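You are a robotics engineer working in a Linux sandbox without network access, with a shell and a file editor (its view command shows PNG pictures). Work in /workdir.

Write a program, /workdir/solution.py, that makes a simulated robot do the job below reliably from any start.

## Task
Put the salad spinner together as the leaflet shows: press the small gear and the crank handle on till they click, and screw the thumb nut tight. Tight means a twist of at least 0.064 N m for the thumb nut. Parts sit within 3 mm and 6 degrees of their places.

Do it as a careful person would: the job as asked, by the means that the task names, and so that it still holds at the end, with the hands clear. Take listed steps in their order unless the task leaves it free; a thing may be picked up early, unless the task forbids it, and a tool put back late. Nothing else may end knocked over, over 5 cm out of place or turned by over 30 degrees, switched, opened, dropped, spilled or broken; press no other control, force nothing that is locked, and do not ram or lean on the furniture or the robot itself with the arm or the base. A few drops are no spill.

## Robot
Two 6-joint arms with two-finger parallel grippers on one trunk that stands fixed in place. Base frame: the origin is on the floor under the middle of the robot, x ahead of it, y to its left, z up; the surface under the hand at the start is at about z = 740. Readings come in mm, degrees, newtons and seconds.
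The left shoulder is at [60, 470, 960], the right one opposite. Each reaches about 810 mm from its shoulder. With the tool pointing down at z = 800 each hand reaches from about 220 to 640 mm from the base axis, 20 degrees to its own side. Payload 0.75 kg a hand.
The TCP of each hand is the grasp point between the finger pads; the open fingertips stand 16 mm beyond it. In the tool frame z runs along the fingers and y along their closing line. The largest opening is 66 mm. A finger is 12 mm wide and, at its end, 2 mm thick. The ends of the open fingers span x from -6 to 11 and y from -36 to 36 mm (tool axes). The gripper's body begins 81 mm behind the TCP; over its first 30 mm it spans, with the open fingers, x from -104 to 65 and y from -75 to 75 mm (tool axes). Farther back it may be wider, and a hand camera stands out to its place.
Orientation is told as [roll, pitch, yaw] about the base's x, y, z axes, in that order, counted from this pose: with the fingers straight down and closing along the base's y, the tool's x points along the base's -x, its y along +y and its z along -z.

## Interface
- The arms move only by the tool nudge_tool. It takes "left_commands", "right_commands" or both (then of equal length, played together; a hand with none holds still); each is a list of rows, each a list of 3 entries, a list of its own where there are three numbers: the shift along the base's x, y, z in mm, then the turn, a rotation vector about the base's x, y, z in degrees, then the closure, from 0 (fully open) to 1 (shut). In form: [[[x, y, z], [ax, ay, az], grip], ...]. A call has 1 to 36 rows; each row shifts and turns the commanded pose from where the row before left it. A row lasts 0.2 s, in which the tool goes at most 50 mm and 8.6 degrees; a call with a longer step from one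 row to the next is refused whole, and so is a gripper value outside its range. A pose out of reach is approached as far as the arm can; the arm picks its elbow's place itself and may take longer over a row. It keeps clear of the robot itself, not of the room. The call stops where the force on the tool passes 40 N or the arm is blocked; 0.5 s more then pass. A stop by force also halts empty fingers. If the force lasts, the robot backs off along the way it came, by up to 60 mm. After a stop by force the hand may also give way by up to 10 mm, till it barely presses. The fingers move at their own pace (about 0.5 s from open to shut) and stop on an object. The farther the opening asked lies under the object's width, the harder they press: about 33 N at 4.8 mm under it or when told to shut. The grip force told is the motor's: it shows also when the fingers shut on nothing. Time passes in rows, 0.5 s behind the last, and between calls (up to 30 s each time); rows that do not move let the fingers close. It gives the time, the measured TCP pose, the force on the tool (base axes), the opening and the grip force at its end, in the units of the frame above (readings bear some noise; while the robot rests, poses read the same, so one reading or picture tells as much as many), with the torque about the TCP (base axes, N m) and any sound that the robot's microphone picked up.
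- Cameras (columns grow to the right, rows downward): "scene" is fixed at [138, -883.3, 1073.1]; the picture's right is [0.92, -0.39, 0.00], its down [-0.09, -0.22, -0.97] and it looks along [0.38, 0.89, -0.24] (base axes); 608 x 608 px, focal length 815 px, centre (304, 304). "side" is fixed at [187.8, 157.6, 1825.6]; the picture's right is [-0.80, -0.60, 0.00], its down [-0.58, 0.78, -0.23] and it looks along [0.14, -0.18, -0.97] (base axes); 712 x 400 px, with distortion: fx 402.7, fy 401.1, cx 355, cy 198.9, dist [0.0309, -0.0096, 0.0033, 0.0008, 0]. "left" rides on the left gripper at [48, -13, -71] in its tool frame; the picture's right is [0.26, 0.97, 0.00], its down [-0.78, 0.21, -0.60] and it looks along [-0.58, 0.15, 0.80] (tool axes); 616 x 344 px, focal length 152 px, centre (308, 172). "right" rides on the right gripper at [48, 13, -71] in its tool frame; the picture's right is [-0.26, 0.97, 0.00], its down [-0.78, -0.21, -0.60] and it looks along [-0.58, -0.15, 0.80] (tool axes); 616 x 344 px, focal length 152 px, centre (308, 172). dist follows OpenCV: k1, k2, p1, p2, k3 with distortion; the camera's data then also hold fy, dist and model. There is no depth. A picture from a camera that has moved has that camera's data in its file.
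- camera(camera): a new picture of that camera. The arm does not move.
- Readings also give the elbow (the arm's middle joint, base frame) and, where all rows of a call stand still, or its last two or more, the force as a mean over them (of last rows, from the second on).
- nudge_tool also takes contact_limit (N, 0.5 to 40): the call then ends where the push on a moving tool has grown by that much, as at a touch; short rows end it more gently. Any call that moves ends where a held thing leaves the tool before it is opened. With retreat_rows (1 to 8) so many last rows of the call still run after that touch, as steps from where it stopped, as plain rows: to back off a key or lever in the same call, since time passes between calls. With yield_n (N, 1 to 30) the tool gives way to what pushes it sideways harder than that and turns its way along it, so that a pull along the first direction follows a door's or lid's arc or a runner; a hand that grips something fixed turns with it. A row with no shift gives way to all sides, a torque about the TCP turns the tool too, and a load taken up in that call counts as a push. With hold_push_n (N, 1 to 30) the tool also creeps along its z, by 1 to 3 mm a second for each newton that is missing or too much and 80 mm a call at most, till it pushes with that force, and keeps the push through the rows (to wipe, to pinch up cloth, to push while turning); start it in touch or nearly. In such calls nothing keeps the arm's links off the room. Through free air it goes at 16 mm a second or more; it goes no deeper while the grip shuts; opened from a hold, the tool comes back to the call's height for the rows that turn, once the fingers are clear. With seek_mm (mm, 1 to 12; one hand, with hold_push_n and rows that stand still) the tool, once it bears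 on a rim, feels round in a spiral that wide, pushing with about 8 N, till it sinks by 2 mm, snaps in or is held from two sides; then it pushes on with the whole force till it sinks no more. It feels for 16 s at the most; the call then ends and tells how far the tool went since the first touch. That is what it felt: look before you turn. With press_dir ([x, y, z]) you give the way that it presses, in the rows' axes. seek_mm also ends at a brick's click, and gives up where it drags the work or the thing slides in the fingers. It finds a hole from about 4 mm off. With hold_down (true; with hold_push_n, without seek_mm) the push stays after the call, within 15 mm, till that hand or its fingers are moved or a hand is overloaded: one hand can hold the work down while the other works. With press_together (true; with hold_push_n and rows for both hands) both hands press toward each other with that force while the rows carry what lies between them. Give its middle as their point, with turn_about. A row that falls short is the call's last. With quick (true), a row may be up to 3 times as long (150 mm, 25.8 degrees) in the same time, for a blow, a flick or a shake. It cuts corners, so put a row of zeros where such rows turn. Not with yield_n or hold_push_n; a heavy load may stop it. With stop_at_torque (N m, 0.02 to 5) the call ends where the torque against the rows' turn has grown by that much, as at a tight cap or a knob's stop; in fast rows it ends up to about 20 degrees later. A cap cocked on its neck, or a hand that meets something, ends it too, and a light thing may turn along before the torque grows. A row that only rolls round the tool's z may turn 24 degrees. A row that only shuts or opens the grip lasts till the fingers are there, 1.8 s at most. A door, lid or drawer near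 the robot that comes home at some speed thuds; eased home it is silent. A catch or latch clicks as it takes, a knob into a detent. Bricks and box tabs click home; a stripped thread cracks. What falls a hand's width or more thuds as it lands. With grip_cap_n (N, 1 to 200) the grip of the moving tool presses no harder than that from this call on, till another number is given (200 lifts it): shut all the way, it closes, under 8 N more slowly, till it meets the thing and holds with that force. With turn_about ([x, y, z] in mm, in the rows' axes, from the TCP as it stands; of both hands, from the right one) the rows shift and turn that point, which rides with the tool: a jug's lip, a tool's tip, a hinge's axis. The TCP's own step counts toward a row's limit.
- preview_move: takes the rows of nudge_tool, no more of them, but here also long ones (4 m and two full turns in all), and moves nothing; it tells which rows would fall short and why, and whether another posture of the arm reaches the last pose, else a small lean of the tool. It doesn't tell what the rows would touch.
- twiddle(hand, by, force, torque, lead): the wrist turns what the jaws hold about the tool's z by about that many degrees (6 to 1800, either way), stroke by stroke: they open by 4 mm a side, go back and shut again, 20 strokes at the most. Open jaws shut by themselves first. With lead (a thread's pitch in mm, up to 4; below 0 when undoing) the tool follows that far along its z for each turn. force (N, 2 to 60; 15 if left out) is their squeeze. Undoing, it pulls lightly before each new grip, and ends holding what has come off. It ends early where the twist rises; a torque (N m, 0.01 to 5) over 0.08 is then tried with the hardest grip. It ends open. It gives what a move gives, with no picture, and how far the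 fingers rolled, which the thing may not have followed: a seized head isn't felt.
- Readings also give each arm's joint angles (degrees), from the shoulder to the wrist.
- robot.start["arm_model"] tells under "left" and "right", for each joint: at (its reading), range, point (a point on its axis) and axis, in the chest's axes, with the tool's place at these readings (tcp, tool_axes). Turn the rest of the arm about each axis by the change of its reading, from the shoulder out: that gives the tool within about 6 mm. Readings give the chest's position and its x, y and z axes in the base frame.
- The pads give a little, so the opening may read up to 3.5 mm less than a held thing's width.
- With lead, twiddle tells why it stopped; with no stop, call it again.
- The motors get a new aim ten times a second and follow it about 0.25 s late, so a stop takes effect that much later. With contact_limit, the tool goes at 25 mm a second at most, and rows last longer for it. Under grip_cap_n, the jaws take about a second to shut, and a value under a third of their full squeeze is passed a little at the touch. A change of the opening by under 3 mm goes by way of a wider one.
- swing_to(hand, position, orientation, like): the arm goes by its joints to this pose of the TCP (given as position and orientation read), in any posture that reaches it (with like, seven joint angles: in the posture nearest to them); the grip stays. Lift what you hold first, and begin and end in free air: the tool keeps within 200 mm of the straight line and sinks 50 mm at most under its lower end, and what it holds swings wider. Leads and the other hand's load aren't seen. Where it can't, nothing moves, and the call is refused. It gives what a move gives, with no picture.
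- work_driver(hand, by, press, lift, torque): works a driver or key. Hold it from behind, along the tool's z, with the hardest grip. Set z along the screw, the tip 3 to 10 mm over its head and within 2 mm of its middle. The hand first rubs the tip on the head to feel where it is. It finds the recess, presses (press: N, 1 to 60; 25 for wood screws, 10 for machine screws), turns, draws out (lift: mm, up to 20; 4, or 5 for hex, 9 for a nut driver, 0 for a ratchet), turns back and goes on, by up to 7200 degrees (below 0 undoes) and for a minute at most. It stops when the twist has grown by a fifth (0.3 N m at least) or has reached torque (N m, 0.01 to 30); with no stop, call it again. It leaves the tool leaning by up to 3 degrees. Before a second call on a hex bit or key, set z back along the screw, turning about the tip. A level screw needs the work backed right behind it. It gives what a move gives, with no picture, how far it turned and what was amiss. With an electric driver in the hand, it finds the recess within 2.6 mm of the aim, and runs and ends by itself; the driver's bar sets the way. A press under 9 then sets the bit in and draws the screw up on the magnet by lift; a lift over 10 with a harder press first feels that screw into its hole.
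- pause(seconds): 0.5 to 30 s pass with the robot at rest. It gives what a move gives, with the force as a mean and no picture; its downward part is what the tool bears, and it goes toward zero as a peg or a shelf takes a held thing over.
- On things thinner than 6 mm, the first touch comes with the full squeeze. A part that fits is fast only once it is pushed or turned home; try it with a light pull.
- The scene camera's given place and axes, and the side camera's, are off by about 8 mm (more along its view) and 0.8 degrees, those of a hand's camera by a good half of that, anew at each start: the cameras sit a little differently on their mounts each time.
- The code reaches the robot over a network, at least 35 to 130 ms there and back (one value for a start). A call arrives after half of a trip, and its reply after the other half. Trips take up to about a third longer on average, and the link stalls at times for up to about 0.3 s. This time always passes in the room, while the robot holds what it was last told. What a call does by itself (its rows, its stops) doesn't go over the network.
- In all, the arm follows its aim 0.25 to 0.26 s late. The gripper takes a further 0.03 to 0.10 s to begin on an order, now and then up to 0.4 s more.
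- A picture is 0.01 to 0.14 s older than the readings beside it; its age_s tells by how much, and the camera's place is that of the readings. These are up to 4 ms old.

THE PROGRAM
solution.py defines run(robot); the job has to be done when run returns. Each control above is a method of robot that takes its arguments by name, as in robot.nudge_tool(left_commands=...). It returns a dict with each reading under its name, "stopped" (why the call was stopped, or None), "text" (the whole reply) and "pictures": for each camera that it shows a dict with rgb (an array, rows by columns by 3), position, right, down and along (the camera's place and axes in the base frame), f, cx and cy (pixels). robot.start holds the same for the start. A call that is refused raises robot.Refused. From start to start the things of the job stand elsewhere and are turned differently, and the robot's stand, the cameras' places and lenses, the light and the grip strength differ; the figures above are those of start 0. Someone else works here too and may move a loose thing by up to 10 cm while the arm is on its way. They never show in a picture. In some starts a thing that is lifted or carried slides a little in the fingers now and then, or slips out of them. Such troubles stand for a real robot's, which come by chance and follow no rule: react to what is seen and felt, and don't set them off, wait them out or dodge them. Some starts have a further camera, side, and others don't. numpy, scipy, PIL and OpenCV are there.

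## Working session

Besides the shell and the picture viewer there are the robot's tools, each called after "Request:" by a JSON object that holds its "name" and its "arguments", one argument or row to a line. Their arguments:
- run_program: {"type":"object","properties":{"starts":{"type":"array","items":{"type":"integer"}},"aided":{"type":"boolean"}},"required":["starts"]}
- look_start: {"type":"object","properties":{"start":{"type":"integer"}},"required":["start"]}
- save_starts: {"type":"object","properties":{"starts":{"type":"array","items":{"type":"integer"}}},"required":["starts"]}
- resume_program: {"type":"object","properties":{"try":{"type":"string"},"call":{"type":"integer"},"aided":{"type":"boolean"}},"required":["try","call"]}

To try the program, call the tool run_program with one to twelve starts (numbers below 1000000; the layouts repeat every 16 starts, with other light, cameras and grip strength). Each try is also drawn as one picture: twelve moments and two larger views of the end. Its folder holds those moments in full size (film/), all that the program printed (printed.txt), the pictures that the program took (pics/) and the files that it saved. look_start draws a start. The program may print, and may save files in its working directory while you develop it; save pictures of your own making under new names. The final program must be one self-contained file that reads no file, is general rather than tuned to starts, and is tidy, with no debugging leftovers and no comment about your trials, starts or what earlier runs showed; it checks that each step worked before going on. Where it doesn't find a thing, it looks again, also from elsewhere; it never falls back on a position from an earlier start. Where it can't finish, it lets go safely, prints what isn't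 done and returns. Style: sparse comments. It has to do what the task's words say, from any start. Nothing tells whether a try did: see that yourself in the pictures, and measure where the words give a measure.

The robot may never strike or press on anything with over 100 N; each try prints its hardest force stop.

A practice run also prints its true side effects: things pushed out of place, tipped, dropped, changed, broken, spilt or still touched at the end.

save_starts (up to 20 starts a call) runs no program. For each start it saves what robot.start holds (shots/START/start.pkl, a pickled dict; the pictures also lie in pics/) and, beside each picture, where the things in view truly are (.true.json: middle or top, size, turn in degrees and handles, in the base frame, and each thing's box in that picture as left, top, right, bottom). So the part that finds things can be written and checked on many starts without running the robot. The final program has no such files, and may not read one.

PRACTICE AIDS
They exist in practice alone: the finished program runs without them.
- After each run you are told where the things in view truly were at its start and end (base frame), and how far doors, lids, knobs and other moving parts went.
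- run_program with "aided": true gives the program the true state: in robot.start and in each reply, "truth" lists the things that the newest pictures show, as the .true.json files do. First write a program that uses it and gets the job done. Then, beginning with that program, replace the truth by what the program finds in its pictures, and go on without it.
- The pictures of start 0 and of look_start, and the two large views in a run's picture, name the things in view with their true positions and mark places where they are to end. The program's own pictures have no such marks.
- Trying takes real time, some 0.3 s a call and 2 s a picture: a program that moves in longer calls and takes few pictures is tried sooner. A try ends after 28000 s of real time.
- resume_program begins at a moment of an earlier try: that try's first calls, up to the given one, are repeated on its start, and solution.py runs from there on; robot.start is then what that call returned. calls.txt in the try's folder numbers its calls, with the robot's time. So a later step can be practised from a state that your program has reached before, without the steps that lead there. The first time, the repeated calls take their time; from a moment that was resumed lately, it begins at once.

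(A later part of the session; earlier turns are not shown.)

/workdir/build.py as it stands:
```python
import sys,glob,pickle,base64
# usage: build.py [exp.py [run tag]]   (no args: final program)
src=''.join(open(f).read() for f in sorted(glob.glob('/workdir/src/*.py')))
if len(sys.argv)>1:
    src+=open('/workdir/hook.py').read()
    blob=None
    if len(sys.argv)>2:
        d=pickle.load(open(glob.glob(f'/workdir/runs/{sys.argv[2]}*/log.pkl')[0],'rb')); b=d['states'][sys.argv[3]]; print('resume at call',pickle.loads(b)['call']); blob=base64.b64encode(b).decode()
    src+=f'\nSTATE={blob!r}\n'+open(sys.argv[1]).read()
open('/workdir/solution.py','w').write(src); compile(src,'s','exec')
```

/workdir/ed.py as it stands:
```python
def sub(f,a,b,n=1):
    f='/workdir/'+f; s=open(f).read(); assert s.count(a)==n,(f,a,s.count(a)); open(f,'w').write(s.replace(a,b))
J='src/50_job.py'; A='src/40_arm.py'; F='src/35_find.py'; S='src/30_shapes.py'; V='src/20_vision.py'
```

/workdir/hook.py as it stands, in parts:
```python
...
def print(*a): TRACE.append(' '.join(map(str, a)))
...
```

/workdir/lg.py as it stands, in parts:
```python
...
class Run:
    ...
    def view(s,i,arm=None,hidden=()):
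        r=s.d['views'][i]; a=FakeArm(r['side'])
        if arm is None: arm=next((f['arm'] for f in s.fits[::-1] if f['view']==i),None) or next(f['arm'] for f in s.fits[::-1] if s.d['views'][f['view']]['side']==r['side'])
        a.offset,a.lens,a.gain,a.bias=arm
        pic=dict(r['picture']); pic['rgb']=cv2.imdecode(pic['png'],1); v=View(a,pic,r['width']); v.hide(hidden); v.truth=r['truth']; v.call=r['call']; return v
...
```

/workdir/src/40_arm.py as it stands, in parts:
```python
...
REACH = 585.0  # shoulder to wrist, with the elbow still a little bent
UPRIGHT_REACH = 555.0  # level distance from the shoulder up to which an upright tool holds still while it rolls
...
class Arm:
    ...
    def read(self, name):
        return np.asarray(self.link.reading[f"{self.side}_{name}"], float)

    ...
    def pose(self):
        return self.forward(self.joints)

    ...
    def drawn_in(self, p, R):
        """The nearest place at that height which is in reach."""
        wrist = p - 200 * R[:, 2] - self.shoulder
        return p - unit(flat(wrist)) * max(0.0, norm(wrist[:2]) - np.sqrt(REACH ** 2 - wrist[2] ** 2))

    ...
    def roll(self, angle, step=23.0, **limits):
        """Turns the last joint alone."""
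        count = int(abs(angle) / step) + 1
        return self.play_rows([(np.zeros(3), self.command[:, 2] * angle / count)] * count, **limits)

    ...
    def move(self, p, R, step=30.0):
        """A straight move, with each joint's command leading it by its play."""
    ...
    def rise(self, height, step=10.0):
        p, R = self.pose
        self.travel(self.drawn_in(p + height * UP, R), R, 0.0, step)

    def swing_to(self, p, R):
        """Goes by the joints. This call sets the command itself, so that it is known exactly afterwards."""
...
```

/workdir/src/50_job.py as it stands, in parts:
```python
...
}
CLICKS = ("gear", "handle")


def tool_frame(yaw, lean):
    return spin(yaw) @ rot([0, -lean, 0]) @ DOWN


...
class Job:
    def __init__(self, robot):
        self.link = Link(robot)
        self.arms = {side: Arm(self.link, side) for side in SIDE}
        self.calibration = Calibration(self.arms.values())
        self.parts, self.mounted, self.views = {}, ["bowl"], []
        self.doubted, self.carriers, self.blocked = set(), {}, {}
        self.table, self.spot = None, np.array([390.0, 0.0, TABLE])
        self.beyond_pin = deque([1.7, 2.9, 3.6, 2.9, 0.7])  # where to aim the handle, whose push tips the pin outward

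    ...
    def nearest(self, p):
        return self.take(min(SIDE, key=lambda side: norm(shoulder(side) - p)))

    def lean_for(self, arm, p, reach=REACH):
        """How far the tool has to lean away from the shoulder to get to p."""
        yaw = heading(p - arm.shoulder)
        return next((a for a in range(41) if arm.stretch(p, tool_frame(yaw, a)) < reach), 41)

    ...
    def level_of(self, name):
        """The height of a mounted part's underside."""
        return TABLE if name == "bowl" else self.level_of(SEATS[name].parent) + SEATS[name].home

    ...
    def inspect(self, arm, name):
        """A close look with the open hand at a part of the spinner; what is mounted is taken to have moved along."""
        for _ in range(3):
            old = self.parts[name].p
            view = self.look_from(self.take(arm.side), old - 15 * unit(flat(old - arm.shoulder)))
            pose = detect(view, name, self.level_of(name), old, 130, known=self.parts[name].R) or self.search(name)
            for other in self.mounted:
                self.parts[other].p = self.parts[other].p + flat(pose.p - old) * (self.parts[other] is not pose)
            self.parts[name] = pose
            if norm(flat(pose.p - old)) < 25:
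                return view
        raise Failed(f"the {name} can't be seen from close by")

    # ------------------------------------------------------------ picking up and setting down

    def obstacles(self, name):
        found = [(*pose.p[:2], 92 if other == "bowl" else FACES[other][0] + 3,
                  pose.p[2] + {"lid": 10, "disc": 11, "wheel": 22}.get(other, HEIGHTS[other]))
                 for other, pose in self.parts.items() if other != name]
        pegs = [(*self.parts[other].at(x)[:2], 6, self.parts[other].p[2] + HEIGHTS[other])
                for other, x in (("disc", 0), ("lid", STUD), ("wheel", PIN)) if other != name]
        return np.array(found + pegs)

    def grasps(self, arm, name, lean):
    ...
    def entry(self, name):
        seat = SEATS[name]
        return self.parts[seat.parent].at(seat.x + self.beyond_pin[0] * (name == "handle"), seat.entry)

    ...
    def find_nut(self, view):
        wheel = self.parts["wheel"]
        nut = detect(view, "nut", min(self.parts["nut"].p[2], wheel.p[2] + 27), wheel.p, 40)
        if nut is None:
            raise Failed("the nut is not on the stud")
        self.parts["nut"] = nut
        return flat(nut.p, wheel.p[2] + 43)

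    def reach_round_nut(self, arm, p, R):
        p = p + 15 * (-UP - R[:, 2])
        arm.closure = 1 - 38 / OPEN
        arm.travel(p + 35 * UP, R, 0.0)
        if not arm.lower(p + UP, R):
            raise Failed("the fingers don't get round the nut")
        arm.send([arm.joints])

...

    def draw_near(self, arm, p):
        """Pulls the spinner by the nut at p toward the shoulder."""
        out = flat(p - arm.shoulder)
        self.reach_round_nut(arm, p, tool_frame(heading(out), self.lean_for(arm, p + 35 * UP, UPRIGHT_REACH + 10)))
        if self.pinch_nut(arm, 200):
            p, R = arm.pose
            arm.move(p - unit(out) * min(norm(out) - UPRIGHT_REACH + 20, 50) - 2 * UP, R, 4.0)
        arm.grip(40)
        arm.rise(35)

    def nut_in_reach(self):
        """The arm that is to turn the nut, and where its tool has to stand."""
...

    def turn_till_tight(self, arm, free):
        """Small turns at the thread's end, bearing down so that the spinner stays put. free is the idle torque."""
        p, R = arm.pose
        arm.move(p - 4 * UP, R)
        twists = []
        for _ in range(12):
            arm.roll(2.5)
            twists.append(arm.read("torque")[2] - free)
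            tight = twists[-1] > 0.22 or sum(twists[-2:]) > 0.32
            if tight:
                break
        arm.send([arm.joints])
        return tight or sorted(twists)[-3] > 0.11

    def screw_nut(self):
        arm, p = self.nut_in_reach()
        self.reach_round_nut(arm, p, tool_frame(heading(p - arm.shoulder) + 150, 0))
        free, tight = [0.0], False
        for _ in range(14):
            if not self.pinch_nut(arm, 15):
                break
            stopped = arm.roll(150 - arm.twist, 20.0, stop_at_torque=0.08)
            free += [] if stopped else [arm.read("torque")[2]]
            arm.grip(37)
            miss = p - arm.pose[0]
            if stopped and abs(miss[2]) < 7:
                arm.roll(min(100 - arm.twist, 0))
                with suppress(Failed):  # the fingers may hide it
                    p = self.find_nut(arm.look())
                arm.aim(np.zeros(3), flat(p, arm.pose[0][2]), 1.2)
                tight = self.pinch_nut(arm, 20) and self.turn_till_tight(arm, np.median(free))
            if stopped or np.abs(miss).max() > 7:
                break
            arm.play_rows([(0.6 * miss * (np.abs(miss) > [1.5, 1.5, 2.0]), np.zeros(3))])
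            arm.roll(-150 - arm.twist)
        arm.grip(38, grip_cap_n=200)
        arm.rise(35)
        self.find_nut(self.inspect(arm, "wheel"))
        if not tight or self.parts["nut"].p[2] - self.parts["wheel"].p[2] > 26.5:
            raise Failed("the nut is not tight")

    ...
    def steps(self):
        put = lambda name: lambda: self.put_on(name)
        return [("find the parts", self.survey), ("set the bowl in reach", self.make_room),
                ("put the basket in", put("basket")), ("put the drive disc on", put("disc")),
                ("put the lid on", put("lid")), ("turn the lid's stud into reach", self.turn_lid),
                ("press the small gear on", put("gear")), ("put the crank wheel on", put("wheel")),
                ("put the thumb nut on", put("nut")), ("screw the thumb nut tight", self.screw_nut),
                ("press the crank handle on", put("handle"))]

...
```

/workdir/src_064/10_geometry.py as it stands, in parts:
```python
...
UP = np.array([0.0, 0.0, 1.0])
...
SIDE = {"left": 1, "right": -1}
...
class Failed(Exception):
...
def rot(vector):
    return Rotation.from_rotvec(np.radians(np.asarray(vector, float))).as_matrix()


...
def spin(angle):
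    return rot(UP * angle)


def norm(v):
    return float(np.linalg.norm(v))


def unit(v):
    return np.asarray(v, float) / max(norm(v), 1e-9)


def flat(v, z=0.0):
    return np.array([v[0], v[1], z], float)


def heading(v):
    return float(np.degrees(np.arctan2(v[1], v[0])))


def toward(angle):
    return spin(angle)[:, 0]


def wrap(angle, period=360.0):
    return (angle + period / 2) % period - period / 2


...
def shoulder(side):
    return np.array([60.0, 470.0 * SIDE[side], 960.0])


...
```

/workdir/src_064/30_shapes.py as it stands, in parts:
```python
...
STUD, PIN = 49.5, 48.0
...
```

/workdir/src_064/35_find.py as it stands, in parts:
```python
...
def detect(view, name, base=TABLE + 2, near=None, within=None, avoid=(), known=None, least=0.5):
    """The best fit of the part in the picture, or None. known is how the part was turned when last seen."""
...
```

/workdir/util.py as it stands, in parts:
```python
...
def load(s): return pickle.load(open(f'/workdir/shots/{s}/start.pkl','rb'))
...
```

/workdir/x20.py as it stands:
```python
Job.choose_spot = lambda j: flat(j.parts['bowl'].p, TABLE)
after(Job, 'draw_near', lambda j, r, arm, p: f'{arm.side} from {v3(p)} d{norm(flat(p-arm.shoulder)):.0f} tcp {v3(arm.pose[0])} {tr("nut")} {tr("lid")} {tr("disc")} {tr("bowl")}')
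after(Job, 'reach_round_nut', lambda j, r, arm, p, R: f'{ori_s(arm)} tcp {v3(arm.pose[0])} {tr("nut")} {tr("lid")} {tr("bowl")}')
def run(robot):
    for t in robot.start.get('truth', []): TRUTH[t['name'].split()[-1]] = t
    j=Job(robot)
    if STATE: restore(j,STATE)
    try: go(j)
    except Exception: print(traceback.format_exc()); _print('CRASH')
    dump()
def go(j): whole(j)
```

```bash
cd /workdir; sed -n '/^ 380 inspect/,/^== 9/p' runs/067_start214/trace.txt | cut -c1-150; sed -n '/^== 8/,/^== 9/p' runs/066_start203/trace.txt | tail -14| cut -c1-150; cat > t86.py <<'E'
from lg import *
import re
for tag in sys.argv[1:]:
  for d in sorted(glob.glob(f'runs/{tag}*/log.pkl')):
    r=Run(d.split('/')[1]); o=[]
    for m in list(re.finditer(r' (\d+) inspect: wheel \(([-\d.]+),([-\d.]+),([-\d.]+)',open(r.dir+'trace.txt').read()))[-4:]:
        i=max(k for k,v in enumerate(r.d['views']) if v['call']<=int(m[1])); v=r.view(i); w=np.array(m.groups()[1:],float)
        lid=detect(v,'lid',820,w,70)
        T=v.truth
        o.append('None' if lid is None else f"s{lid.support:.2f} r{norm(flat(w-lid.p)):.0f} e{wrap(heading(w-lid.p)-T['lid']['yaw']):.0f}")
    print(d[5:17],*o,sep=' | ')
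E
python3 t86.py 063 066 067
```

```text
 380 inspect: wheel (385.5,-19.5,840.1 y-123 t0.2 s0.64/148) T(376,-28 z841 y-122 t0)
 380 find_nut: (384.9,-20.3,869.6 y-0 t0.0 s0.90/46) T(381,-20 z871 y120 t0)
 385 reach_round_nut: r lean0 q6 -150 str569 tcp 384.3,-21.0,883.1 T(381,-20 z871 y120 t0) T(406,24 z820 y-119 t0) T(405,23 z740 y-76 t0)
 387 roll: 300 tcp 384.3,-20.4,883.0 q6 150 T0.03 F-1 w26.5 T(381,-20 z871 y-178 t1) T(407,23 z819 y-122 t1)
 392 roll: 300 tcp 384.9,-20.1,886.1 q6 150 T0.02 F-1 w26.1 T(381,-21 z872 y-115 t2) T(408,22 z818 y-122 t2)
 397 roll: 300 tcp 383.9,-19.1,885.1 q6 150 T0.02 F0 w26.0 T(380,-21 z868 y-54 t0) T(408,22 z820 y-123 t0)
 402 roll: 300 tcp 383.5,-19.0,884.8 q6 149 T0.01 F-2 w26.3 T(380,-21 z868 y8 t0) T(408,21 z820 y-125 t0)
 407 roll: 300 tcp 384.7,-19.4,885.2 q6 150 T0.01 F2 w26.0 T(381,-22 z865 y68 t0) T(411,20 z819 y-126 t0)
 412 roll: 300 tcp 384.2,-18.5,885.8 q6 149 T-0.01 F0 w26.0 T(380,-21 z866 y130 t0) T(412,19 z820 y-129 t0)
 417 roll: 300 tcp 383.3,-15.8,887.2 q6 150 T-0.04 F3 w26.0 T(379,-20 z863 y-169 t0) T(410,20 z819 y-127 t0)
   [422] stopped in row 14 (right hand): the torque grew by the amount asked; the commanded pose is now the measured one
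 422 roll: 300 tcp 391.2,-24.3,880.2 q6 98 T0.0 F0 w26.4 T(385,-21 z863 y61 t1) T(434,-36 z819 y163 t1)
 425 find_nut: (388.5,-21.6,862.7 y-0 t0.0 s0.74/49) T(385,-22 z863 y61 t0)
 429 roll: 2 tcp 388.5,-22.3,879.8 q6 98 T0.21 F9 w26.0 T(385,-23 z863 y61 t0) T(434,-37 z819 y164 t0)
 430 roll: 2 tcp 388.7,-22.1,879.6 q6 101 T0.25 F7 w26.0 T(385,-23 z863 y60 t0) T(434,-38 z819 y163 t0)
 436 inspect: wheel (389.6,-22.4,840.5 y157 t0.1 s0.64/139) T(376,-19 z841 y157 t0)
 436 find_nut: (388.9,-22.9,863.8 y0 t0.1 s0.94/46) T(385,-23 z863 y59 t0)
== 9 at call 436 clock 524.7 pics 68 cpu 22 wall 434
 321 roll: 300 tcp 332.3,-65.2,883.1 q6 149 T-0.01 F-0 w26.4 T(331,-65 z869 y84 t0) T(361,-23 z820 y-125 t0)
 326 roll: 300 tcp 332.3,-65.3,883.2 q6 149 T0.05 F0 w26.4 T(331,-64 z868 y146 t0) T(361,-23 z820 y-126 t0)
 331 roll: 300 tcp 333.0,-65.7,883.9 q6 150 T-0.02 F-0 w26.4 T(332,-65 z868 y-154 t0) T(363,-25 z821 y-128 t0)
 336 roll: 300 tcp 332.2,-64.2,884.4 q6 150 T-0.01 F-1 w26.8 T(331,-62 z866 y-93 t0) T(365,-25 z820 y-132 t0)
 341 roll: 300 tcp 332.3,-64.5,883.5 q6 150 T-0.04 F0 w26.9 T(331,-63 z865 y-31 t0) T(364,-25 z820 y-130 t0)
 346 roll: 300 tcp 332.0,-64.9,884.8 q6 149 T0.02 F-1 w26.7 T(331,-63 z865 y30 t0) T(364,-25 z820 y-131 t0)
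   [351] stopped in row 8 (right hand): the torque grew by the amount asked; the commanded pose is now the measured one
 351 roll: 300 tcp 329.6,-62.1,883.4 q6 -28 T-0.1 F-0 w22.1 T(329,-48 z863 y-61 t1) T(370,-18 z819 y-144 t0)
 354 find_nut: (331.0,-51.2,861.8 y-0 t0.1 s0.84/54) T(329,-48 z863 y-61 t0)
 360 roll: 2 tcp 331.3,-50.4,883.0 q6 -27 T0.18 F11 w26.3 T(330,-48 z863 y-61 t0) T(371,-18 z819 y-144 t0)
 361 roll: 2 tcp 331.3,-50.4,882.6 q6 -24 T0.19 F12 w26.4 T(330,-48 z863 y-61 t0) T(371,-18 z819 y-144 t0)
 366 inspect: wheel (332.0,-50.8,839.5 y-156 t0.2 s0.66/132) T(322,-52 z841 y-155 t0)
 366 find_nut: (330.9,-51.9,863.0 y-0 t0.0 s0.96/47) T(330,-48 z863 y-61 t0)
== 9 at call 366 clock 439.3 pics 61 cpu 19 wall 293
063_start132 | s0.80 r50 e0 | s0.81 r50 e1 | s0.80 r50 e-0 | s0.80 r50 e-0
063_start133 | s0.81 r50 e0 | s0.81 r50 e0 | s0.79 r50 e-0 | s0.80 r50 e-0
063_start134 | s0.79 r50 e-0 | s0.81 r50 e0 | s0.80 r50 e0 | s0.80 r50 e-0
063_start135 | s0.80 r50 e-1 | s0.81 r51 e0 | s0.80 r51 e-0 | s0.80 r51 e-0
063_start136 | s0.79 r50 e1 | s0.81 r51 e1 | s0.79 r50 e1 | s0.80 r50 e1
063_start137 | s0.80 r49 e-0 | s0.81 r49 e-0 | s0.80 r49 e-0 | s0.81 r50 e-0
063_start139 | s0.80 r50 e-0 | s0.80 r50 e-0 | s0.80 r50 e-1 | s0.79 r50 e-1
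063_start148 | s0.80 r49 e0 | s0.80 r49 e-0 | s0.81 r50 e0 | s0.80 r50 e-0
063_start149 | s0.81 r50 e1 | s0.80 r50 e1 | s0.80 r50 e-0 | s0.81 r50 e-0
063_start150 | s0.81 r50 e-0 | s0.80 r49 e-0 | s0.80 r49 e-0 | s0.80 r49 e-0
063_start151 | s0.81 r50 e-1 | s0.77 r50 e-0 | s0.75 r50 e-1 | s0.80 r51 e-1
063_start204 | s0.80 r50 e-0 | s0.81 r50 e0 | s0.81 r51 e-0 | s0.80 r50 e-0
066_start203 | s0.80 r50 e-0 | s0.81 r50 e-0 | s0.78 r49 e-1 | s0.80 r50 e-1
066_start208 | s0.81 r51 e0 | s0.81 r51 e1 | s0.79 r50 e0 | s0.79 r50 e0
066_start214 | s0.87 r51 e-1 | s0.85 r51 e-1 | s0.87 r50 e-1 | s0.86 r50 e-0
066_start230 | s0.80 r50 e1 | s0.82 r51 e0 | s0.83 r51 e0
067_start214 | s0.80 r50 e0 | s0.82 r50 e-1 | s0.80 r50 e-1 | s0.83 r50 e-1
067_start222 | s0.81 r50 e-1 | s0.81 r50 e-1 | s0.82 r50 e-1 | s0.86 r51 e-1
067_start225 | s0.80 r50 e0 | s0.82 r51 e0 | s0.80 r50 e0 | s0.79 r50 e0
067_start227 | s0.82 r50 e1 | s0.83 r50 e1 | s0.82 r50 e-0 | s0.82 r51 e-0
067_start230 | s0.81 r50 e1 | s0.80 r50 e1 | s0.80 r51 e1 | s0.81 r50 e1
067_start233 | None | s0.82 r50 e1 | s0.82 r50 e1 | s0.81 r50 e1
```

```bash
cd /workdir && python3 - <<'E'
from ed import *
s=open(J).read()
a=s.index('    def draw_near('); b=s.index('    def turn_till_tight(')
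s=s[:a]+'''    def swing_stud(self, p):
        """Turns the lid, pushing the nut at p with the open fingers, till the stud points at the nearer shoulder."""
        lid = self.parts["lid"]
        arm, middle = self.nearest(lid.p + 15 * toward(-90)), flat(lid.p, p[2])
        p = self.find_nut(self.inspect(arm, "wheel"))
        angle = wrap(heading(arm.shoulder - middle) - heading(p - middle))
        lean = self.lean_for(arm, p + 35 * UP, UPRIGHT_REACH + 10)
        R = rot(lean * unit(np.cross(p - arm.shoulder, UP))) @ tool_frame(heading(middle - p), 0)
        self.reach_round_nut(arm, p, R)
        start = arm.pose[0]
        for a in np.linspace(0, angle, int(abs(angle) / 15) + 2)[1:]:
            arm.move(start - p + middle + spin(a) @ (p - middle), R @ spin(-a), 5.0)
        arm.rise(35)

    def face_nut(self):
        """The arm that is nearest to the nut, and where its tool has to stand."""
        arm = self.nearest(self.parts["nut"].p)
        p, R = arm.pose
        arm.swing_to(arm.drawn_in(p + 30 * UP, R), R)
        return arm, self.find_nut(self.inspect(arm, "wheel"))

'''+s[b:]
open(J,'w').write(s)
sub(J,'''    def swing_stud(self, p):
        """Turns the lid, pushing the nut at p with the open fingers, till the stud points at the nearer shoulder."""
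        lid = self.parts["lid"]
        arm, middle = self.nearest(lid.p + 15 * toward(-90)), flat(lid.p, p[2])
        p = self.find_nut(self.inspect(arm, "wheel"))
''','''    def swing_stud(self):
        """Turns the lid, pushing the nut with the open fingers, till the stud points at the nearer shoulder."""
        arm = self.nearest(self.parts["lid"].p)
        p = self.find_nut(self.inspect(arm, "wheel"))
        middle = flat(self.parts["lid"].p, p[2])
''')
sub(J,'''            arm.move(start - p + middle + spin(a) @ (p - middle), R @ spin(-a), 5.0)
        arm.rise(35)
''','''            arm.move(start - p + middle + spin(a) @ (p - middle), R @ spin(-a), 5.0)
        arm.rise(35)
        self.inspect(arm, "wheel")
''')
sub(J,'''        arm, p = self.nut_in_reach()
''','''        arm, p = self.face_nut()
        best = min(norm(flat(self.parts["lid"].p - shoulder(side))) for side in SIDE) - STUD
        if norm(flat(p - arm.shoulder)) > max(UPRIGHT_REACH, best + 8):
            self.swing_stud()
            arm, p = self.face_nut()
''')
sub(J,'''            stopped = arm.roll(150 - arm.twist, 20.0, stop_at_torque=0.08)
''','''            stopped = arm.roll(150 - arm.twist, 20.0 if self.strokes < FREE_STROKES else 9.0, stop_at_torque=0.08)
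            self.strokes += 1
''')
sub(J,'''CLICKS = ("gear", "handle")
''','''CLICKS = ("gear", "handle")
FREE_STROKES = 6  # of 300 degrees, after which the nut nears the end of its thread
''')
sub(J,'''        self.doubted, self.carriers, self.blocked = set(), {}, {}
''','''        self.doubted, self.carriers, self.blocked, self.strokes = set(), {}, {}, 0
''')
sub(J,'''            if norm(flat(pose.p - old)) < 25:
                return view
        raise Failed(f"the {name} can't be seen from close by")
''','''            if norm(flat(pose.p - old)) < 25:
                if name == "wheel":
                    self.find_middle(view, pose.p)
                return view
        raise Failed(f"the {name} can't be seen from close by")

    def find_middle(self, view, stud):
        """Notes where the spinner stands under its stud, for the lid turns easily."""
        lid = detect(view, "lid", self.level_of("lid"), stud, STUD + 20)
        if lid and abs(norm(flat(stud - lid.p)) - STUD) < 4:
            self.parts["lid"].R = spin(heading(stud - lid.p))
            for name in ("bowl", "basket", "disc", "lid", "gear"):
                self.parts[name].p = flat(lid.p, self.parts[name].p[2])
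''')
E
sed -i "s/^after(Job, 'draw_near'.*/after(Job, 'swing_stud', lambda j, r: f'{tr(\"nut\")} {tr(\"lid\")} {tr(\"disc\")} {tr(\"bowl\")}')/" x20.py; python3 build.py x20.py; awk 'length>120' src/*; sed -n '/the thumb nut$/,/the whole job/p' src/50_job.py
```

```text
    # ------------------------------------------------------------ the thumb nut

    def find_nut(self, view):
        wheel = self.parts["wheel"]
        nut = detect(view, "nut", min(self.parts["nut"].p[2], wheel.p[2] + 27), wheel.p, 40)
        if nut is None:
            raise Failed("the nut is not on the stud")
        self.parts["nut"] = nut
        return flat(nut.p, wheel.p[2] + 43)

    def reach_round_nut(self, arm, p, R):
        p = p + 15 * (-UP - R[:, 2])
        arm.closure = 1 - 38 / OPEN
        arm.travel(p + 35 * UP, R, 0.0)
        if not arm.lower(p + UP, R):
            raise Failed("the fingers don't get round the nut")
        arm.send([arm.joints])

    def pinch_nut(self, arm, force):
        arm.grip(0, grip_cap_n=force)
        return abs(arm.width - WIDTHS["nut"]) < 2.5

    def swing_stud(self):
        """Turns the lid, pushing the nut with the open fingers, till the stud points at the nearer shoulder."""
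        arm = self.nearest(self.parts["lid"].p)
        p = self.find_nut(self.inspect(arm, "wheel"))
        middle = flat(self.parts["lid"].p, p[2])
        angle = wrap(heading(arm.shoulder - middle) - heading(p - middle))
        lean = self.lean_for(arm, p + 35 * UP, UPRIGHT_REACH + 10)
        R = rot(lean * unit(np.cross(p - arm.shoulder, UP))) @ tool_frame(heading(middle - p), 0)
        self.reach_round_nut(arm, p, R)
        start = arm.pose[0]
        for a in np.linspace(0, angle, int(abs(angle) / 15) + 2)[1:]:
            arm.move(start - p + middle + spin(a) @ (p - middle), R @ spin(-a), 5.0)
        arm.rise(35)
        self.inspect(arm, "wheel")

    def face_nut(self):
        """The arm that is nearest to the nut, and where its tool has to stand."""
        arm = self.nearest(self.parts["nut"].p)
        p, R = arm.pose
        arm.swing_to(arm.drawn_in(p + 30 * UP, R), R)
        return arm, self.find_nut(self.inspect(arm, "wheel"))

    def turn_till_tight(self, arm, free):
        """Small turns at the thread's end, bearing down so that the spinner stays put. free is the idle torque."""
        p, R = arm.pose
        arm.move(p - 4 * UP, R)
        twists = []
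        for _ in range(12):
            arm.roll(2.5)
            twists.append(arm.read("torque")[2] - free)
            tight = twists[-1] > 0.22 or sum(twists[-2:]) > 0.32
            if tight:
                break
        arm.send([arm.joints])
        return tight or sorted(twists)[-3] > 0.11

    def screw_nut(self):
        arm, p = self.face_nut()
        best = min(norm(flat(self.parts["lid"].p - shoulder(side))) for side in SIDE) - STUD
        if norm(flat(p - arm.shoulder)) > max(UPRIGHT_REACH, best + 8):
            self.swing_stud()
            arm, p = self.face_nut()
        self.reach_round_nut(arm, p, tool_frame(heading(p - arm.shoulder) + 150, 0))
        free, tight = [0.0], False
        for _ in range(14):
            if not self.pinch_nut(arm, 15):
                break
            stopped = arm.roll(150 - arm.twist, 20.0 if self.strokes < FREE_STROKES else 9.0, stop_at_torque=0.08)
            self.strokes += 1
            free += [] if stopped else [arm.read("torque")[2]]
            arm.grip(37)
            miss = p - arm.pose[0]
            if stopped and abs(miss[2]) < 7:
                arm.roll(min(100 - arm.twist, 0))
                with suppress(Failed):  # the fingers may hide it
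                    p = self.find_nut(arm.look())
                arm.aim(np.zeros(3), flat(p, arm.pose[0][2]), 1.2)
                tight = self.pinch_nut(arm, 20) and self.turn_till_tight(arm, np.median(free))
            if stopped or np.abs(miss).max() > 7:
                break
            arm.play_rows([(0.6 * miss * (np.abs(miss) > [1.5, 1.5, 2.0]), np.zeros(3))])
            arm.roll(-150 - arm.twist)
        arm.grip(38, grip_cap_n=200)
        arm.rise(35)
        self.find_nut(self.inspect(arm, "wheel"))
        if not tight or self.parts["nut"].p[2] - self.parts["wheel"].p[2] > 26.5:
            raise Failed("the nut is not tight")

    # ------------------------------------------------------------ the whole job
```

Request:
{"name": "run_program", "arguments": {
  "starts": [230,214,225,222],
  "aided": true
}}

```text
start 230: the program ran to its end; ended at 621 s after 510 calls; force stops 0; side effects: none; picture: runs/068_start230/film.png
truly, at the start (base frame, mm): spinner bowl middle [438.0, 41.0, 783.0], turned -95.0 degrees; spinner basket middle [481.0, 384.0, 776.0], turned -93.0 degrees; drive disc middle [628.0, 270.0, 766.0], turned -93.0 degrees; spinner lid middle [612.0, -194.0, 772.0], turned -179.0 degrees; crank wheel middle [548.0, -439.0, 759.0], turned 70.0 degrees; small gear middle [413.0, -134.0, 751.0], turned 110.0 degrees; thumb nut middle [470.0, -276.0, 751.0], turned 93.0 degrees; crank handle middle [489.0, -140.0, 759.0], turned 122.0 degrees; grey parts tray middle [553.0, 330.0, 746.0], turned -93.0 degrees; black parts tray middle [544.0, -255.0, 746.0], turned -90.0 degrees
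truly, at the end (base frame, mm): spinner bowl middle [437.0, 39.0, 783.0], turned -93.0 degrees; spinner basket middle [436.0, 39.0, 781.0], turned -128.0 degrees; drive disc middle [436.0, 39.0, 829.0], turned -121.0 degrees; spinner lid middle [437.0, 40.0, 847.0], turned 126.0 degrees; crank wheel middle [408.0, 90.0, 859.0], turned 83.0 degrees; small gear middle [436.0, 39.0, 848.0], turned -108.0 degrees; thumb nut middle [406.0, 81.0, 870.0], turned 18.0 degrees; crank handle middle [484.0, -209.0, 759.0], turned 114.0 degrees; black parts tray middle [549.0, -253.0, 746.0], turned -91.0 degrees; grey parts tray middle [553.0, 330.0, 746.0], turned -93.0 degrees
['Trouble: the handle is out of reach.', 'Trouble: the handle is out of reach.', 'Trouble: the handle is out of reach.', 'Trouble: the handle is out of reach.', 'Trouble: the handle is out of reach.', 'Trouble: the handle is out of reach.', 'NOT DONE press the crank handle on']

start 214: the program ran to its end; ended at 613 s after 503 calls; force stops 0; side effects: none; picture: runs/068_start214/film.png
truly, at the start (base frame, mm): spinner bowl middle [438.0, 41.0, 783.0], turned -95.0 degrees; spinner basket middle [481.0, 384.0, 776.0], turned -93.0 degrees; drive disc middle [628.0, 271.0, 766.0], turned -93.0 degrees; spinner lid middle [612.0, -194.0, 772.0], turned -179.0 degrees; crank wheel middle [548.0, -439.0, 759.0], turned 70.0 degrees; small gear middle [413.0, -134.0, 751.0], turned 110.0 degrees; thumb nut middle [471.0, -276.0, 751.0], turned 93.0 degrees; crank handle middle [489.0, -140.0, 759.0], turned 122.0 degrees; black parts tray middle [544.0, -255.0, 746.0], turned -90.0 degrees; grey parts tray middle [553.0, 330.0, 746.0], turned -93.0 degrees
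truly, at the end (base frame, mm): spinner bowl middle [436.0, 41.0, 783.0], turned -99.0 degrees; spinner basket middle [435.0, 41.0, 781.0], turned -133.0 degrees; drive disc middle [436.0, 41.0, 829.0], turned -128.0 degrees; spinner lid middle [435.0, 40.0, 847.0], turned 122.0 degrees; crank wheel middle [410.0, 92.0, 859.0], turned 81.0 degrees; small gear middle [436.0, 41.0, 848.0], turned 93.0 degrees; thumb nut middle [409.0, 83.0, 870.0], turned 8.0 degrees; crank handle middle [476.0, -190.0, 759.0], turned 108.0 degrees; black parts tray middle [554.0, -252.0, 746.0], turned -92.0 degrees; grey parts tray middle [553.0, 330.0, 746.0], turned -93.0 degrees
['Trouble: the handle is out of reach.', 'Trouble: the handle is out of reach.', 'Trouble: the handle is out of reach.', 'Trouble: the handle is out of reach.', 'Trouble: the handle is out of reach.', 'Trouble: the handle is out of reach.', 'NOT DONE press the crank handle on']

start 225: the program ran to its end; ended at 643 s after 523 calls; force stops 0; side effects: none; picture: runs/068_start225/film.png
truly, at the start (base frame, mm): spinner bowl middle [465.0, 35.0, 783.0], turned -90.0 degrees; spinner basket middle [353.0, 382.0, 776.0], turned -89.0 degrees; drive disc middle [508.0, 280.0, 766.0], turned -89.0 degrees; spinner lid middle [502.0, -210.0, 771.0], turned -90.0 degrees; crank wheel middle [321.0, -307.0, 762.0], turned 27.0 degrees; small gear middle [314.0, -216.0, 751.0], turned -148.0 degrees; thumb nut middle [330.0, -70.0, 747.0], turned -135.0 degrees; crank handle middle [391.0, -416.0, 755.0], turned -20.0 degrees; grey parts tray middle [429.0, 334.0, 746.0], turned -89.0 degrees; black parts tray middle [440.0, -255.0, 746.0], turned -90.0 degrees
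truly, at the end (base frame, mm): spinner bowl middle [463.0, 33.0, 783.0], turned -89.0 degrees; spinner basket middle [462.0, 33.0, 781.0], turned -118.0 degrees; drive disc middle [462.0, 33.0, 829.0], turned -114.0 degrees; spinner lid middle [462.0, 32.0, 847.0], turned 121.0 degrees; crank wheel middle [438.0, 84.0, 859.0], turned 74.0 degrees; small gear middle [462.0, 33.0, 848.0], turned -14.0 degrees; thumb nut middle [436.0, 75.0, 870.0], turned 109.0 degrees; crank handle middle [394.0, -457.0, 755.0], turned -27.0 degrees; black parts tray middle [442.0, -255.0, 746.0], turned -90.0 degrees; grey parts tray middle [429.0, 334.0, 746.0], turned -89.0 degrees; green napkin middle [448.0, -586.0, 758.0]
['Trouble: the handle is out of reach.', 'Trouble: the handle is out of reach.', 'Trouble: the handle is out of reach.', 'Trouble: the handle is out of reach.', 'Trouble: the handle is out of reach.', 'Trouble: the handle is out of reach.', 'NOT DONE press the crank handle on']

start 222: the program ran to its end; ended at 602 s after 505 calls; force stops 0; side effects: none; picture: runs/068_start222/film.png
truly, at the start (base frame, mm): spinner bowl middle [486.0, 50.0, 783.0], turned -173.0 degrees; spinner basket middle [475.0, 373.0, 776.0], turned -84.0 degrees; drive disc middle [638.0, 285.0, 766.0], turned -84.0 degrees; spinner lid middle [606.0, -231.0, 771.0], turned -85.0 degrees; crank wheel middle [445.0, -325.0, 762.0], turned -90.0 degrees; small gear middle [446.0, -80.0, 747.0], turned 88.0 degrees; thumb nut middle [349.0, -287.0, 747.0], turned 167.0 degrees; crank handle middle [491.0, -450.0, 755.0], turned -14.0 degrees; black parts tray middle [540.0, -255.0, 746.0], turned -90.0 degrees; grey parts tray middle [555.0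, 331.0, 746.0], turned -84.0 degrees
truly, at the end (base frame, mm): spinner bowl middle [477.0, 41.0, 783.0], turned 173.0 degrees; spinner basket middle [477.0, 41.0, 781.0], turned -130.0 degrees; drive disc middle [476.0, 41.0, 829.0], turned 163.0 degrees; spinner lid middle [475.0, 41.0, 847.0], turned 114.0 degrees; crank wheel middle [456.0, 97.0, 859.0], turned 81.0 degrees; small gear middle [476.0, 41.0, 848.0], turned 72.0 degrees; thumb nut middle [454.0, 88.0, 870.0], turned 99.0 degrees; crank handle middle [498.0, -454.0, 755.0], turned -13.0 degrees; black parts tray middle [540.0, -255.0, 746.0], turned -90.0 degrees; grey parts tray middle [555.0, 331.0, 746.0], turned -84.0 degrees; green napkin middle [547.0, -586.0, 758.0]
['Trouble: the handle is out of reach.', 'Trouble: the handle is out of reach.', 'Trouble: the handle is out of reach.', 'Trouble: the handle is out of reach.', 'Trouble: the handle is out of reach.', 'Trouble: the handle is out of reach.', 'NOT DONE press the crank handle on']
```

```bash
cd /workdir && python3 - <<'E'
from ed import *
s=open(J).read()
a=s.index('    def swing_stud('); b=s.index('    def face_nut(')
s=s[:a]+'''    def swing_lid(self, point, side):
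        """Turns the lid, pushing the nut with the open fingers, till that point over it faces that shoulder."""
        arm = self.nearest(self.parts["lid"].p)
        angle = wrap(heading(shoulder(side) - self.parts["lid"].p) - heading(point - self.parts["lid"].p))
        p = self.find_nut(self.inspect(arm, "wheel"))
        middle = flat(self.parts["lid"].p, p[2])
        arc = [(a, middle + spin(a) @ (p - middle)) for a in np.linspace(0, angle, int(abs(angle) / 15) + 2)]
        lean = max(self.lean_for(arm, q + 35 * UP, REACH - 20) for _, q in arc)
        R = rot(lean * unit(np.cross(p - arm.shoulder, UP))) @ tool_frame(heading(middle - p), 0)
        self.reach_round_nut(arm, p, R)
        offset = arm.pose[0] - p
        for a, q in arc[1:]:
            arm.move(q + offset, R @ spin(-a), 5.0)
        arm.rise(35)
        self.find_nut(self.inspect(arm, "wheel"))

'''+s[b:]
open(J,'w').write(s)
sub(J,'''        best = min(norm(flat(self.parts["lid"].p - shoulder(side))) for side in SIDE) - STUD
        if norm(flat(p - arm.shoulder)) > max(UPRIGHT_REACH, best + 8):
            self.swing_stud()
''','''        least, side = min((norm(flat(self.parts["lid"].p - shoulder(side))) - STUD, side) for side in SIDE)
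        if norm(flat(p - arm.shoulder)) > max(UPRIGHT_REACH, least + 8):
            self.swing_lid(p, side)
''')
sub(J,'''            raise Failed("the nut is not tight")

''','''            raise Failed("the nut is not tight")

    def turn_crank(self):
        for _ in range(2):
            if self.lean_for(self.arms["right"], self.entry("handle") + 35 * UP, REACH - 15) > 22:
                self.swing_lid(self.entry("handle"), "right")

''')
sub(J,'''                ("press the crank handle on", put("handle"))]''','''                ("turn the crank into reach", self.turn_crank), ("press the crank handle on", put("handle"))]''')
E
sed -i "s/^after(Job, 'swing_stud', lambda j, r:/after(Job, 'swing_lid', lambda j, r, p, s:/" x20.py; python3 build.py x20.py; awk 'length>120' src/*
cat > t87.py <<'E'
import sys,glob,pickle,re,numpy as np
for tag in sys.argv[1:]:
  for d in sorted(glob.glob(f'/workdir/runs/{tag}*/')):
    L=pickle.load(open(d+'log.pkl','rb'))['log']; last={}; T=[(int(m[1]),m[2]) for m in re.finditer(r'^ (\d+) (\w+: \S+)',open(d+'trace.txt').read(),re.M)]
    for i,(n,k,r) in enumerate(L):
        for t in r.get('truth',[]):
            if 'tray' in t['name']:
                c=np.array(t['centre'][:2]); j,o=last.get(t['name'],(0,c))
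                if np.linalg.norm(c-o)>2.5: print(d[-13:],t['name'][:5],j+1,i+1,c-o,[x for a,x in T if j+1<=a<=i+1])
                last[t['name']]=i,c
E
python3 t87.py 060 063 066 067 068
```

```text
060_start129/ black 205 206 [ 3. -1.] []
060_start131/ black 47 48 [ 2. -2.] ['push: 0.0']
063_start150/ black 54 55 [ 4. -2.] []
066_start214/ black 48 49 [ 5. -4.] []
067_start214/ black 49 50 [ 4. -4.] []
067_start214/ black 62 63 [0. 4.] ['push: 0.0']
067_start214/ black 421 422 [-2. -8.] ['roll: 300']
067_start214/ black 441 442 [ 1. -3.] []
067_start230/ black 34 35 [-3.  2.] []
068_start214/ black 33 34 [2. 2.] []
068_start214/ black 48 49 [6. 0.] []
068_start230/ black 34 35 [5. 2.] []
```

Request:
{"name": "run_program", "arguments": {
  "starts": [230,214,225,222],
  "aided": true
}}

```text
start 230: the program ran to its end; ended at 650 s after 562 calls; force stops 0; side effects: none; picture: runs/069_start230/film.png
truly, at the start (base frame, mm): spinner bowl middle [438.0, 41.0, 783.0], turned -95.0 degrees; spinner basket middle [481.0, 384.0, 776.0], turned -93.0 degrees; drive disc middle [628.0, 270.0, 766.0], turned -93.0 degrees; spinner lid middle [612.0, -194.0, 772.0], turned -179.0 degrees; crank wheel middle [548.0, -439.0, 759.0], turned 70.0 degrees; small gear middle [413.0, -134.0, 751.0], turned 110.0 degrees; thumb nut middle [470.0, -276.0, 751.0], turned 93.0 degrees; crank handle middle [489.0, -140.0, 759.0], turned 122.0 degrees; grey parts tray middle [553.0, 330.0, 746.0], turned -93.0 degrees; black parts tray middle [544.0, -255.0, 746.0], turned -90.0 degrees
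truly, at the end (base frame, mm): spinner bowl middle [499.0, 12.0, 783.0], turned -107.0 degrees; spinner basket middle [499.0, 13.0, 781.0], turned -129.0 degrees; drive disc middle [498.0, 20.0, 835.0], turned -138.0 degrees; spinner lid middle [498.0, 19.0, 853.0], turned 170.0 degrees; crank wheel middle [440.0, 30.0, 867.0], turned 151.0 degrees; small gear middle [498.0, 17.0, 854.0], turned -133.0 degrees; thumb nut middle [448.0, 24.0, 883.0], turned -93.0 degrees; crank handle middle [438.0, -368.0, 759.0], turned 79.0 degrees; black parts tray middle [545.0, -254.0, 746.0], turned -90.0 degrees; grey parts tray middle [553.0, 330.0, 746.0], turned -93.0 degrees; green napkin middle [547.0, -586.0, 758.0]
['Trouble: the nut is not tight.', 'Trouble: the wheel is nowhere to be seen.', 'Trouble: the wheel is nowhere to be seen.', 'Trouble: the wheel is nowhere to be seen.', 'Trouble: the wheel is nowhere to be seen.', 'Trouble: the wheel is nowhere to be seen.', 'NOT DONE screw the thumb nut tight']

start 214: the program ran to its end; ended at 715 s after 597 calls; force stops 0; side effects: none; picture: runs/069_start214/film.png
truly, at the start (base frame, mm): spinner bowl middle [438.0, 41.0, 783.0], turned -95.0 degrees; spinner basket middle [481.0, 384.0, 776.0], turned -93.0 degrees; drive disc middle [628.0, 271.0, 766.0], turned -93.0 degrees; spinner lid middle [612.0, -194.0, 772.0], turned -179.0 degrees; crank wheel middle [548.0, -439.0, 759.0], turned 70.0 degrees; small gear middle [413.0, -134.0, 751.0], turned 110.0 degrees; thumb nut middle [471.0, -276.0, 751.0], turned 93.0 degrees; crank handle middle [489.0, -140.0, 759.0], turned 122.0 degrees; black parts tray middle [544.0, -255.0, 746.0], turned -90.0 degrees; grey parts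 tray middle [553.0, 330.0, 746.0], turned -93.0 degrees
truly, at the end (base frame, mm): spinner bowl middle [456.0, -19.0, 783.0], turned -60.0 degrees; spinner basket middle [457.0, -19.0, 781.0], turned -96.0 degrees; drive disc middle [457.0, -20.0, 829.0], turned -88.0 degrees; spinner lid middle [456.0, -20.0, 847.0], turned -177.0 degrees; crank wheel middle [397.0, -18.0, 859.0], turned 149.0 degrees; small gear middle [457.0, -20.0, 848.0], turned -135.0 degrees; thumb nut middle [405.0, -23.0, 870.0], turned 68.0 degrees; crank handle middle [491.0, -143.0, 759.0], turned 123.0 degrees; black parts tray middle [548.0, -257.0, 746.0], turned -89.0 degrees; grey parts tray middle [553.0, 330.0, 746.0], turned -93.0 degrees; green napkin middle [548.0, -586.0, 758.0]
['Trouble: the wheel is nowhere to be seen.', 'Trouble: the wheel is nowhere to be seen.', 'Trouble: the wheel is nowhere to be seen.', 'Trouble: the wheel is nowhere to be seen.', 'Trouble: the wheel is nowhere to be seen.', 'Trouble: the wheel is nowhere to be seen.', 'NOT DONE turn the crank into reach']

start 225: the program ran to its end; ended at 712 s after 566 calls; force stops 0; side effects: none; picture: runs/069_start225/film.png
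truly, at the start (base frame, mm): spinner bowl middle [465.0, 35.0, 783.0], turned -90.0 degrees; spinner basket middle [353.0, 382.0, 776.0], turned -89.0 degrees; drive disc middle [508.0, 280.0, 766.0], turned -89.0 degrees; spinner lid middle [502.0, -210.0, 771.0], turned -90.0 degrees; crank wheel middle [321.0, -307.0, 762.0], turned 27.0 degrees; small gear middle [314.0, -216.0, 751.0], turned -148.0 degrees; thumb nut middle [330.0, -70.0, 747.0], turned -135.0 degrees; crank handle middle [391.0, -416.0, 755.0], turned -20.0 degrees; grey parts tray middle [429.0, 334.0, 746.0], turned -89.0 degrees; black parts tray middle [440.0, -255.0, 746.0], turned -90.0 degrees
truly, at the end (base frame, mm): spinner bowl middle [470.0, -19.0, 783.0], turned -53.0 degrees; spinner basket middle [470.0, -20.0, 781.0], turned -77.0 degrees; drive disc middle [469.0, -20.0, 829.0], turned -74.0 degrees; spinner lid middle [468.0, -19.0, 847.0], turned -170.0 degrees; crank wheel middle [410.0, -24.0, 859.0], turned 153.0 degrees; small gear middle [469.0, -20.0, 848.0], turned -2.0 degrees; thumb nut middle [418.0, -28.0, 870.0], turned 179.0 degrees; crank handle middle [391.0, -416.0, 755.0], turned -20.0 degrees; grey parts tray middle [429.0, 334.0, 746.0], turned -89.0 degrees; black parts tray middle [440.0, -255.0, 746.0], turned -90.0 degrees; green napkin middle [448.0, -586.0, 758.0]
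['Trouble: the wheel is nowhere to be seen.', 'Trouble: the wheel is nowhere to be seen.', 'Trouble: the wheel is nowhere to be seen.', 'Trouble: the wheel is nowhere to be seen.', 'Trouble: the wheel is nowhere to be seen.', 'Trouble: the wheel is nowhere to be seen.', 'NOT DONE turn the crank into reach']

start 222: the program ran to its end; ended at 676 s after 577 calls; force stops 0; side effects: none; picture: runs/069_start222/film.png
truly, at the start (base frame, mm): spinner bowl middle [486.0, 50.0, 783.0], turned -173.0 degrees; spinner basket middle [475.0, 373.0, 776.0], turned -84.0 degrees; drive disc middle [638.0, 285.0, 766.0], turned -84.0 degrees; spinner lid middle [606.0, -231.0, 771.0], turned -85.0 degrees; crank wheel middle [445.0, -325.0, 762.0], turned -90.0 degrees; small gear middle [446.0, -80.0, 747.0], turned 88.0 degrees; thumb nut middle [349.0, -287.0, 747.0], turned 167.0 degrees; crank handle middle [491.0, -450.0, 755.0], turned -14.0 degrees; black parts tray middle [540.0, -255.0, 746.0], turned -90.0 degrees; grey parts tray middle [555.0, 331.0, 746.0], turned -84.0 degrees
truly, at the end (base frame, mm): spinner bowl middle [492.0, -8.0, 783.0], turned -136.0 degrees; spinner basket middle [491.0, -9.0, 781.0], turned -76.0 degrees; drive disc middle [492.0, -8.0, 829.0], turned -72.0 degrees; spinner lid middle [493.0, -8.0, 847.0], turned -178.0 degrees; crank wheel middle [434.0, -5.0, 859.0], turned 151.0 degrees; small gear middle [492.0, -8.0, 848.0], turned 123.0 degrees; thumb nut middle [442.0, -9.0, 870.0], turned 167.0 degrees; crank handle middle [491.0, -450.0, 755.0], turned -14.0 degrees; black parts tray middle [540.0, -255.0, 746.0], turned -90.0 degrees; grey parts tray middle [555.0, 331.0, 746.0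], turned -84.0 degrees; green napkin middle [547.0, -586.0, 758.0]
['Trouble: the wheel is nowhere to be seen.', 'Trouble: the wheel is nowhere to be seen.', 'Trouble: the wheel is nowhere to be seen.', 'Trouble: the wheel is nowhere to be seen.', 'Trouble: the wheel is nowhere to be seen.', 'Trouble: the wheel is nowhere to be seen.', 'NOT DONE turn the crank into reach']
```

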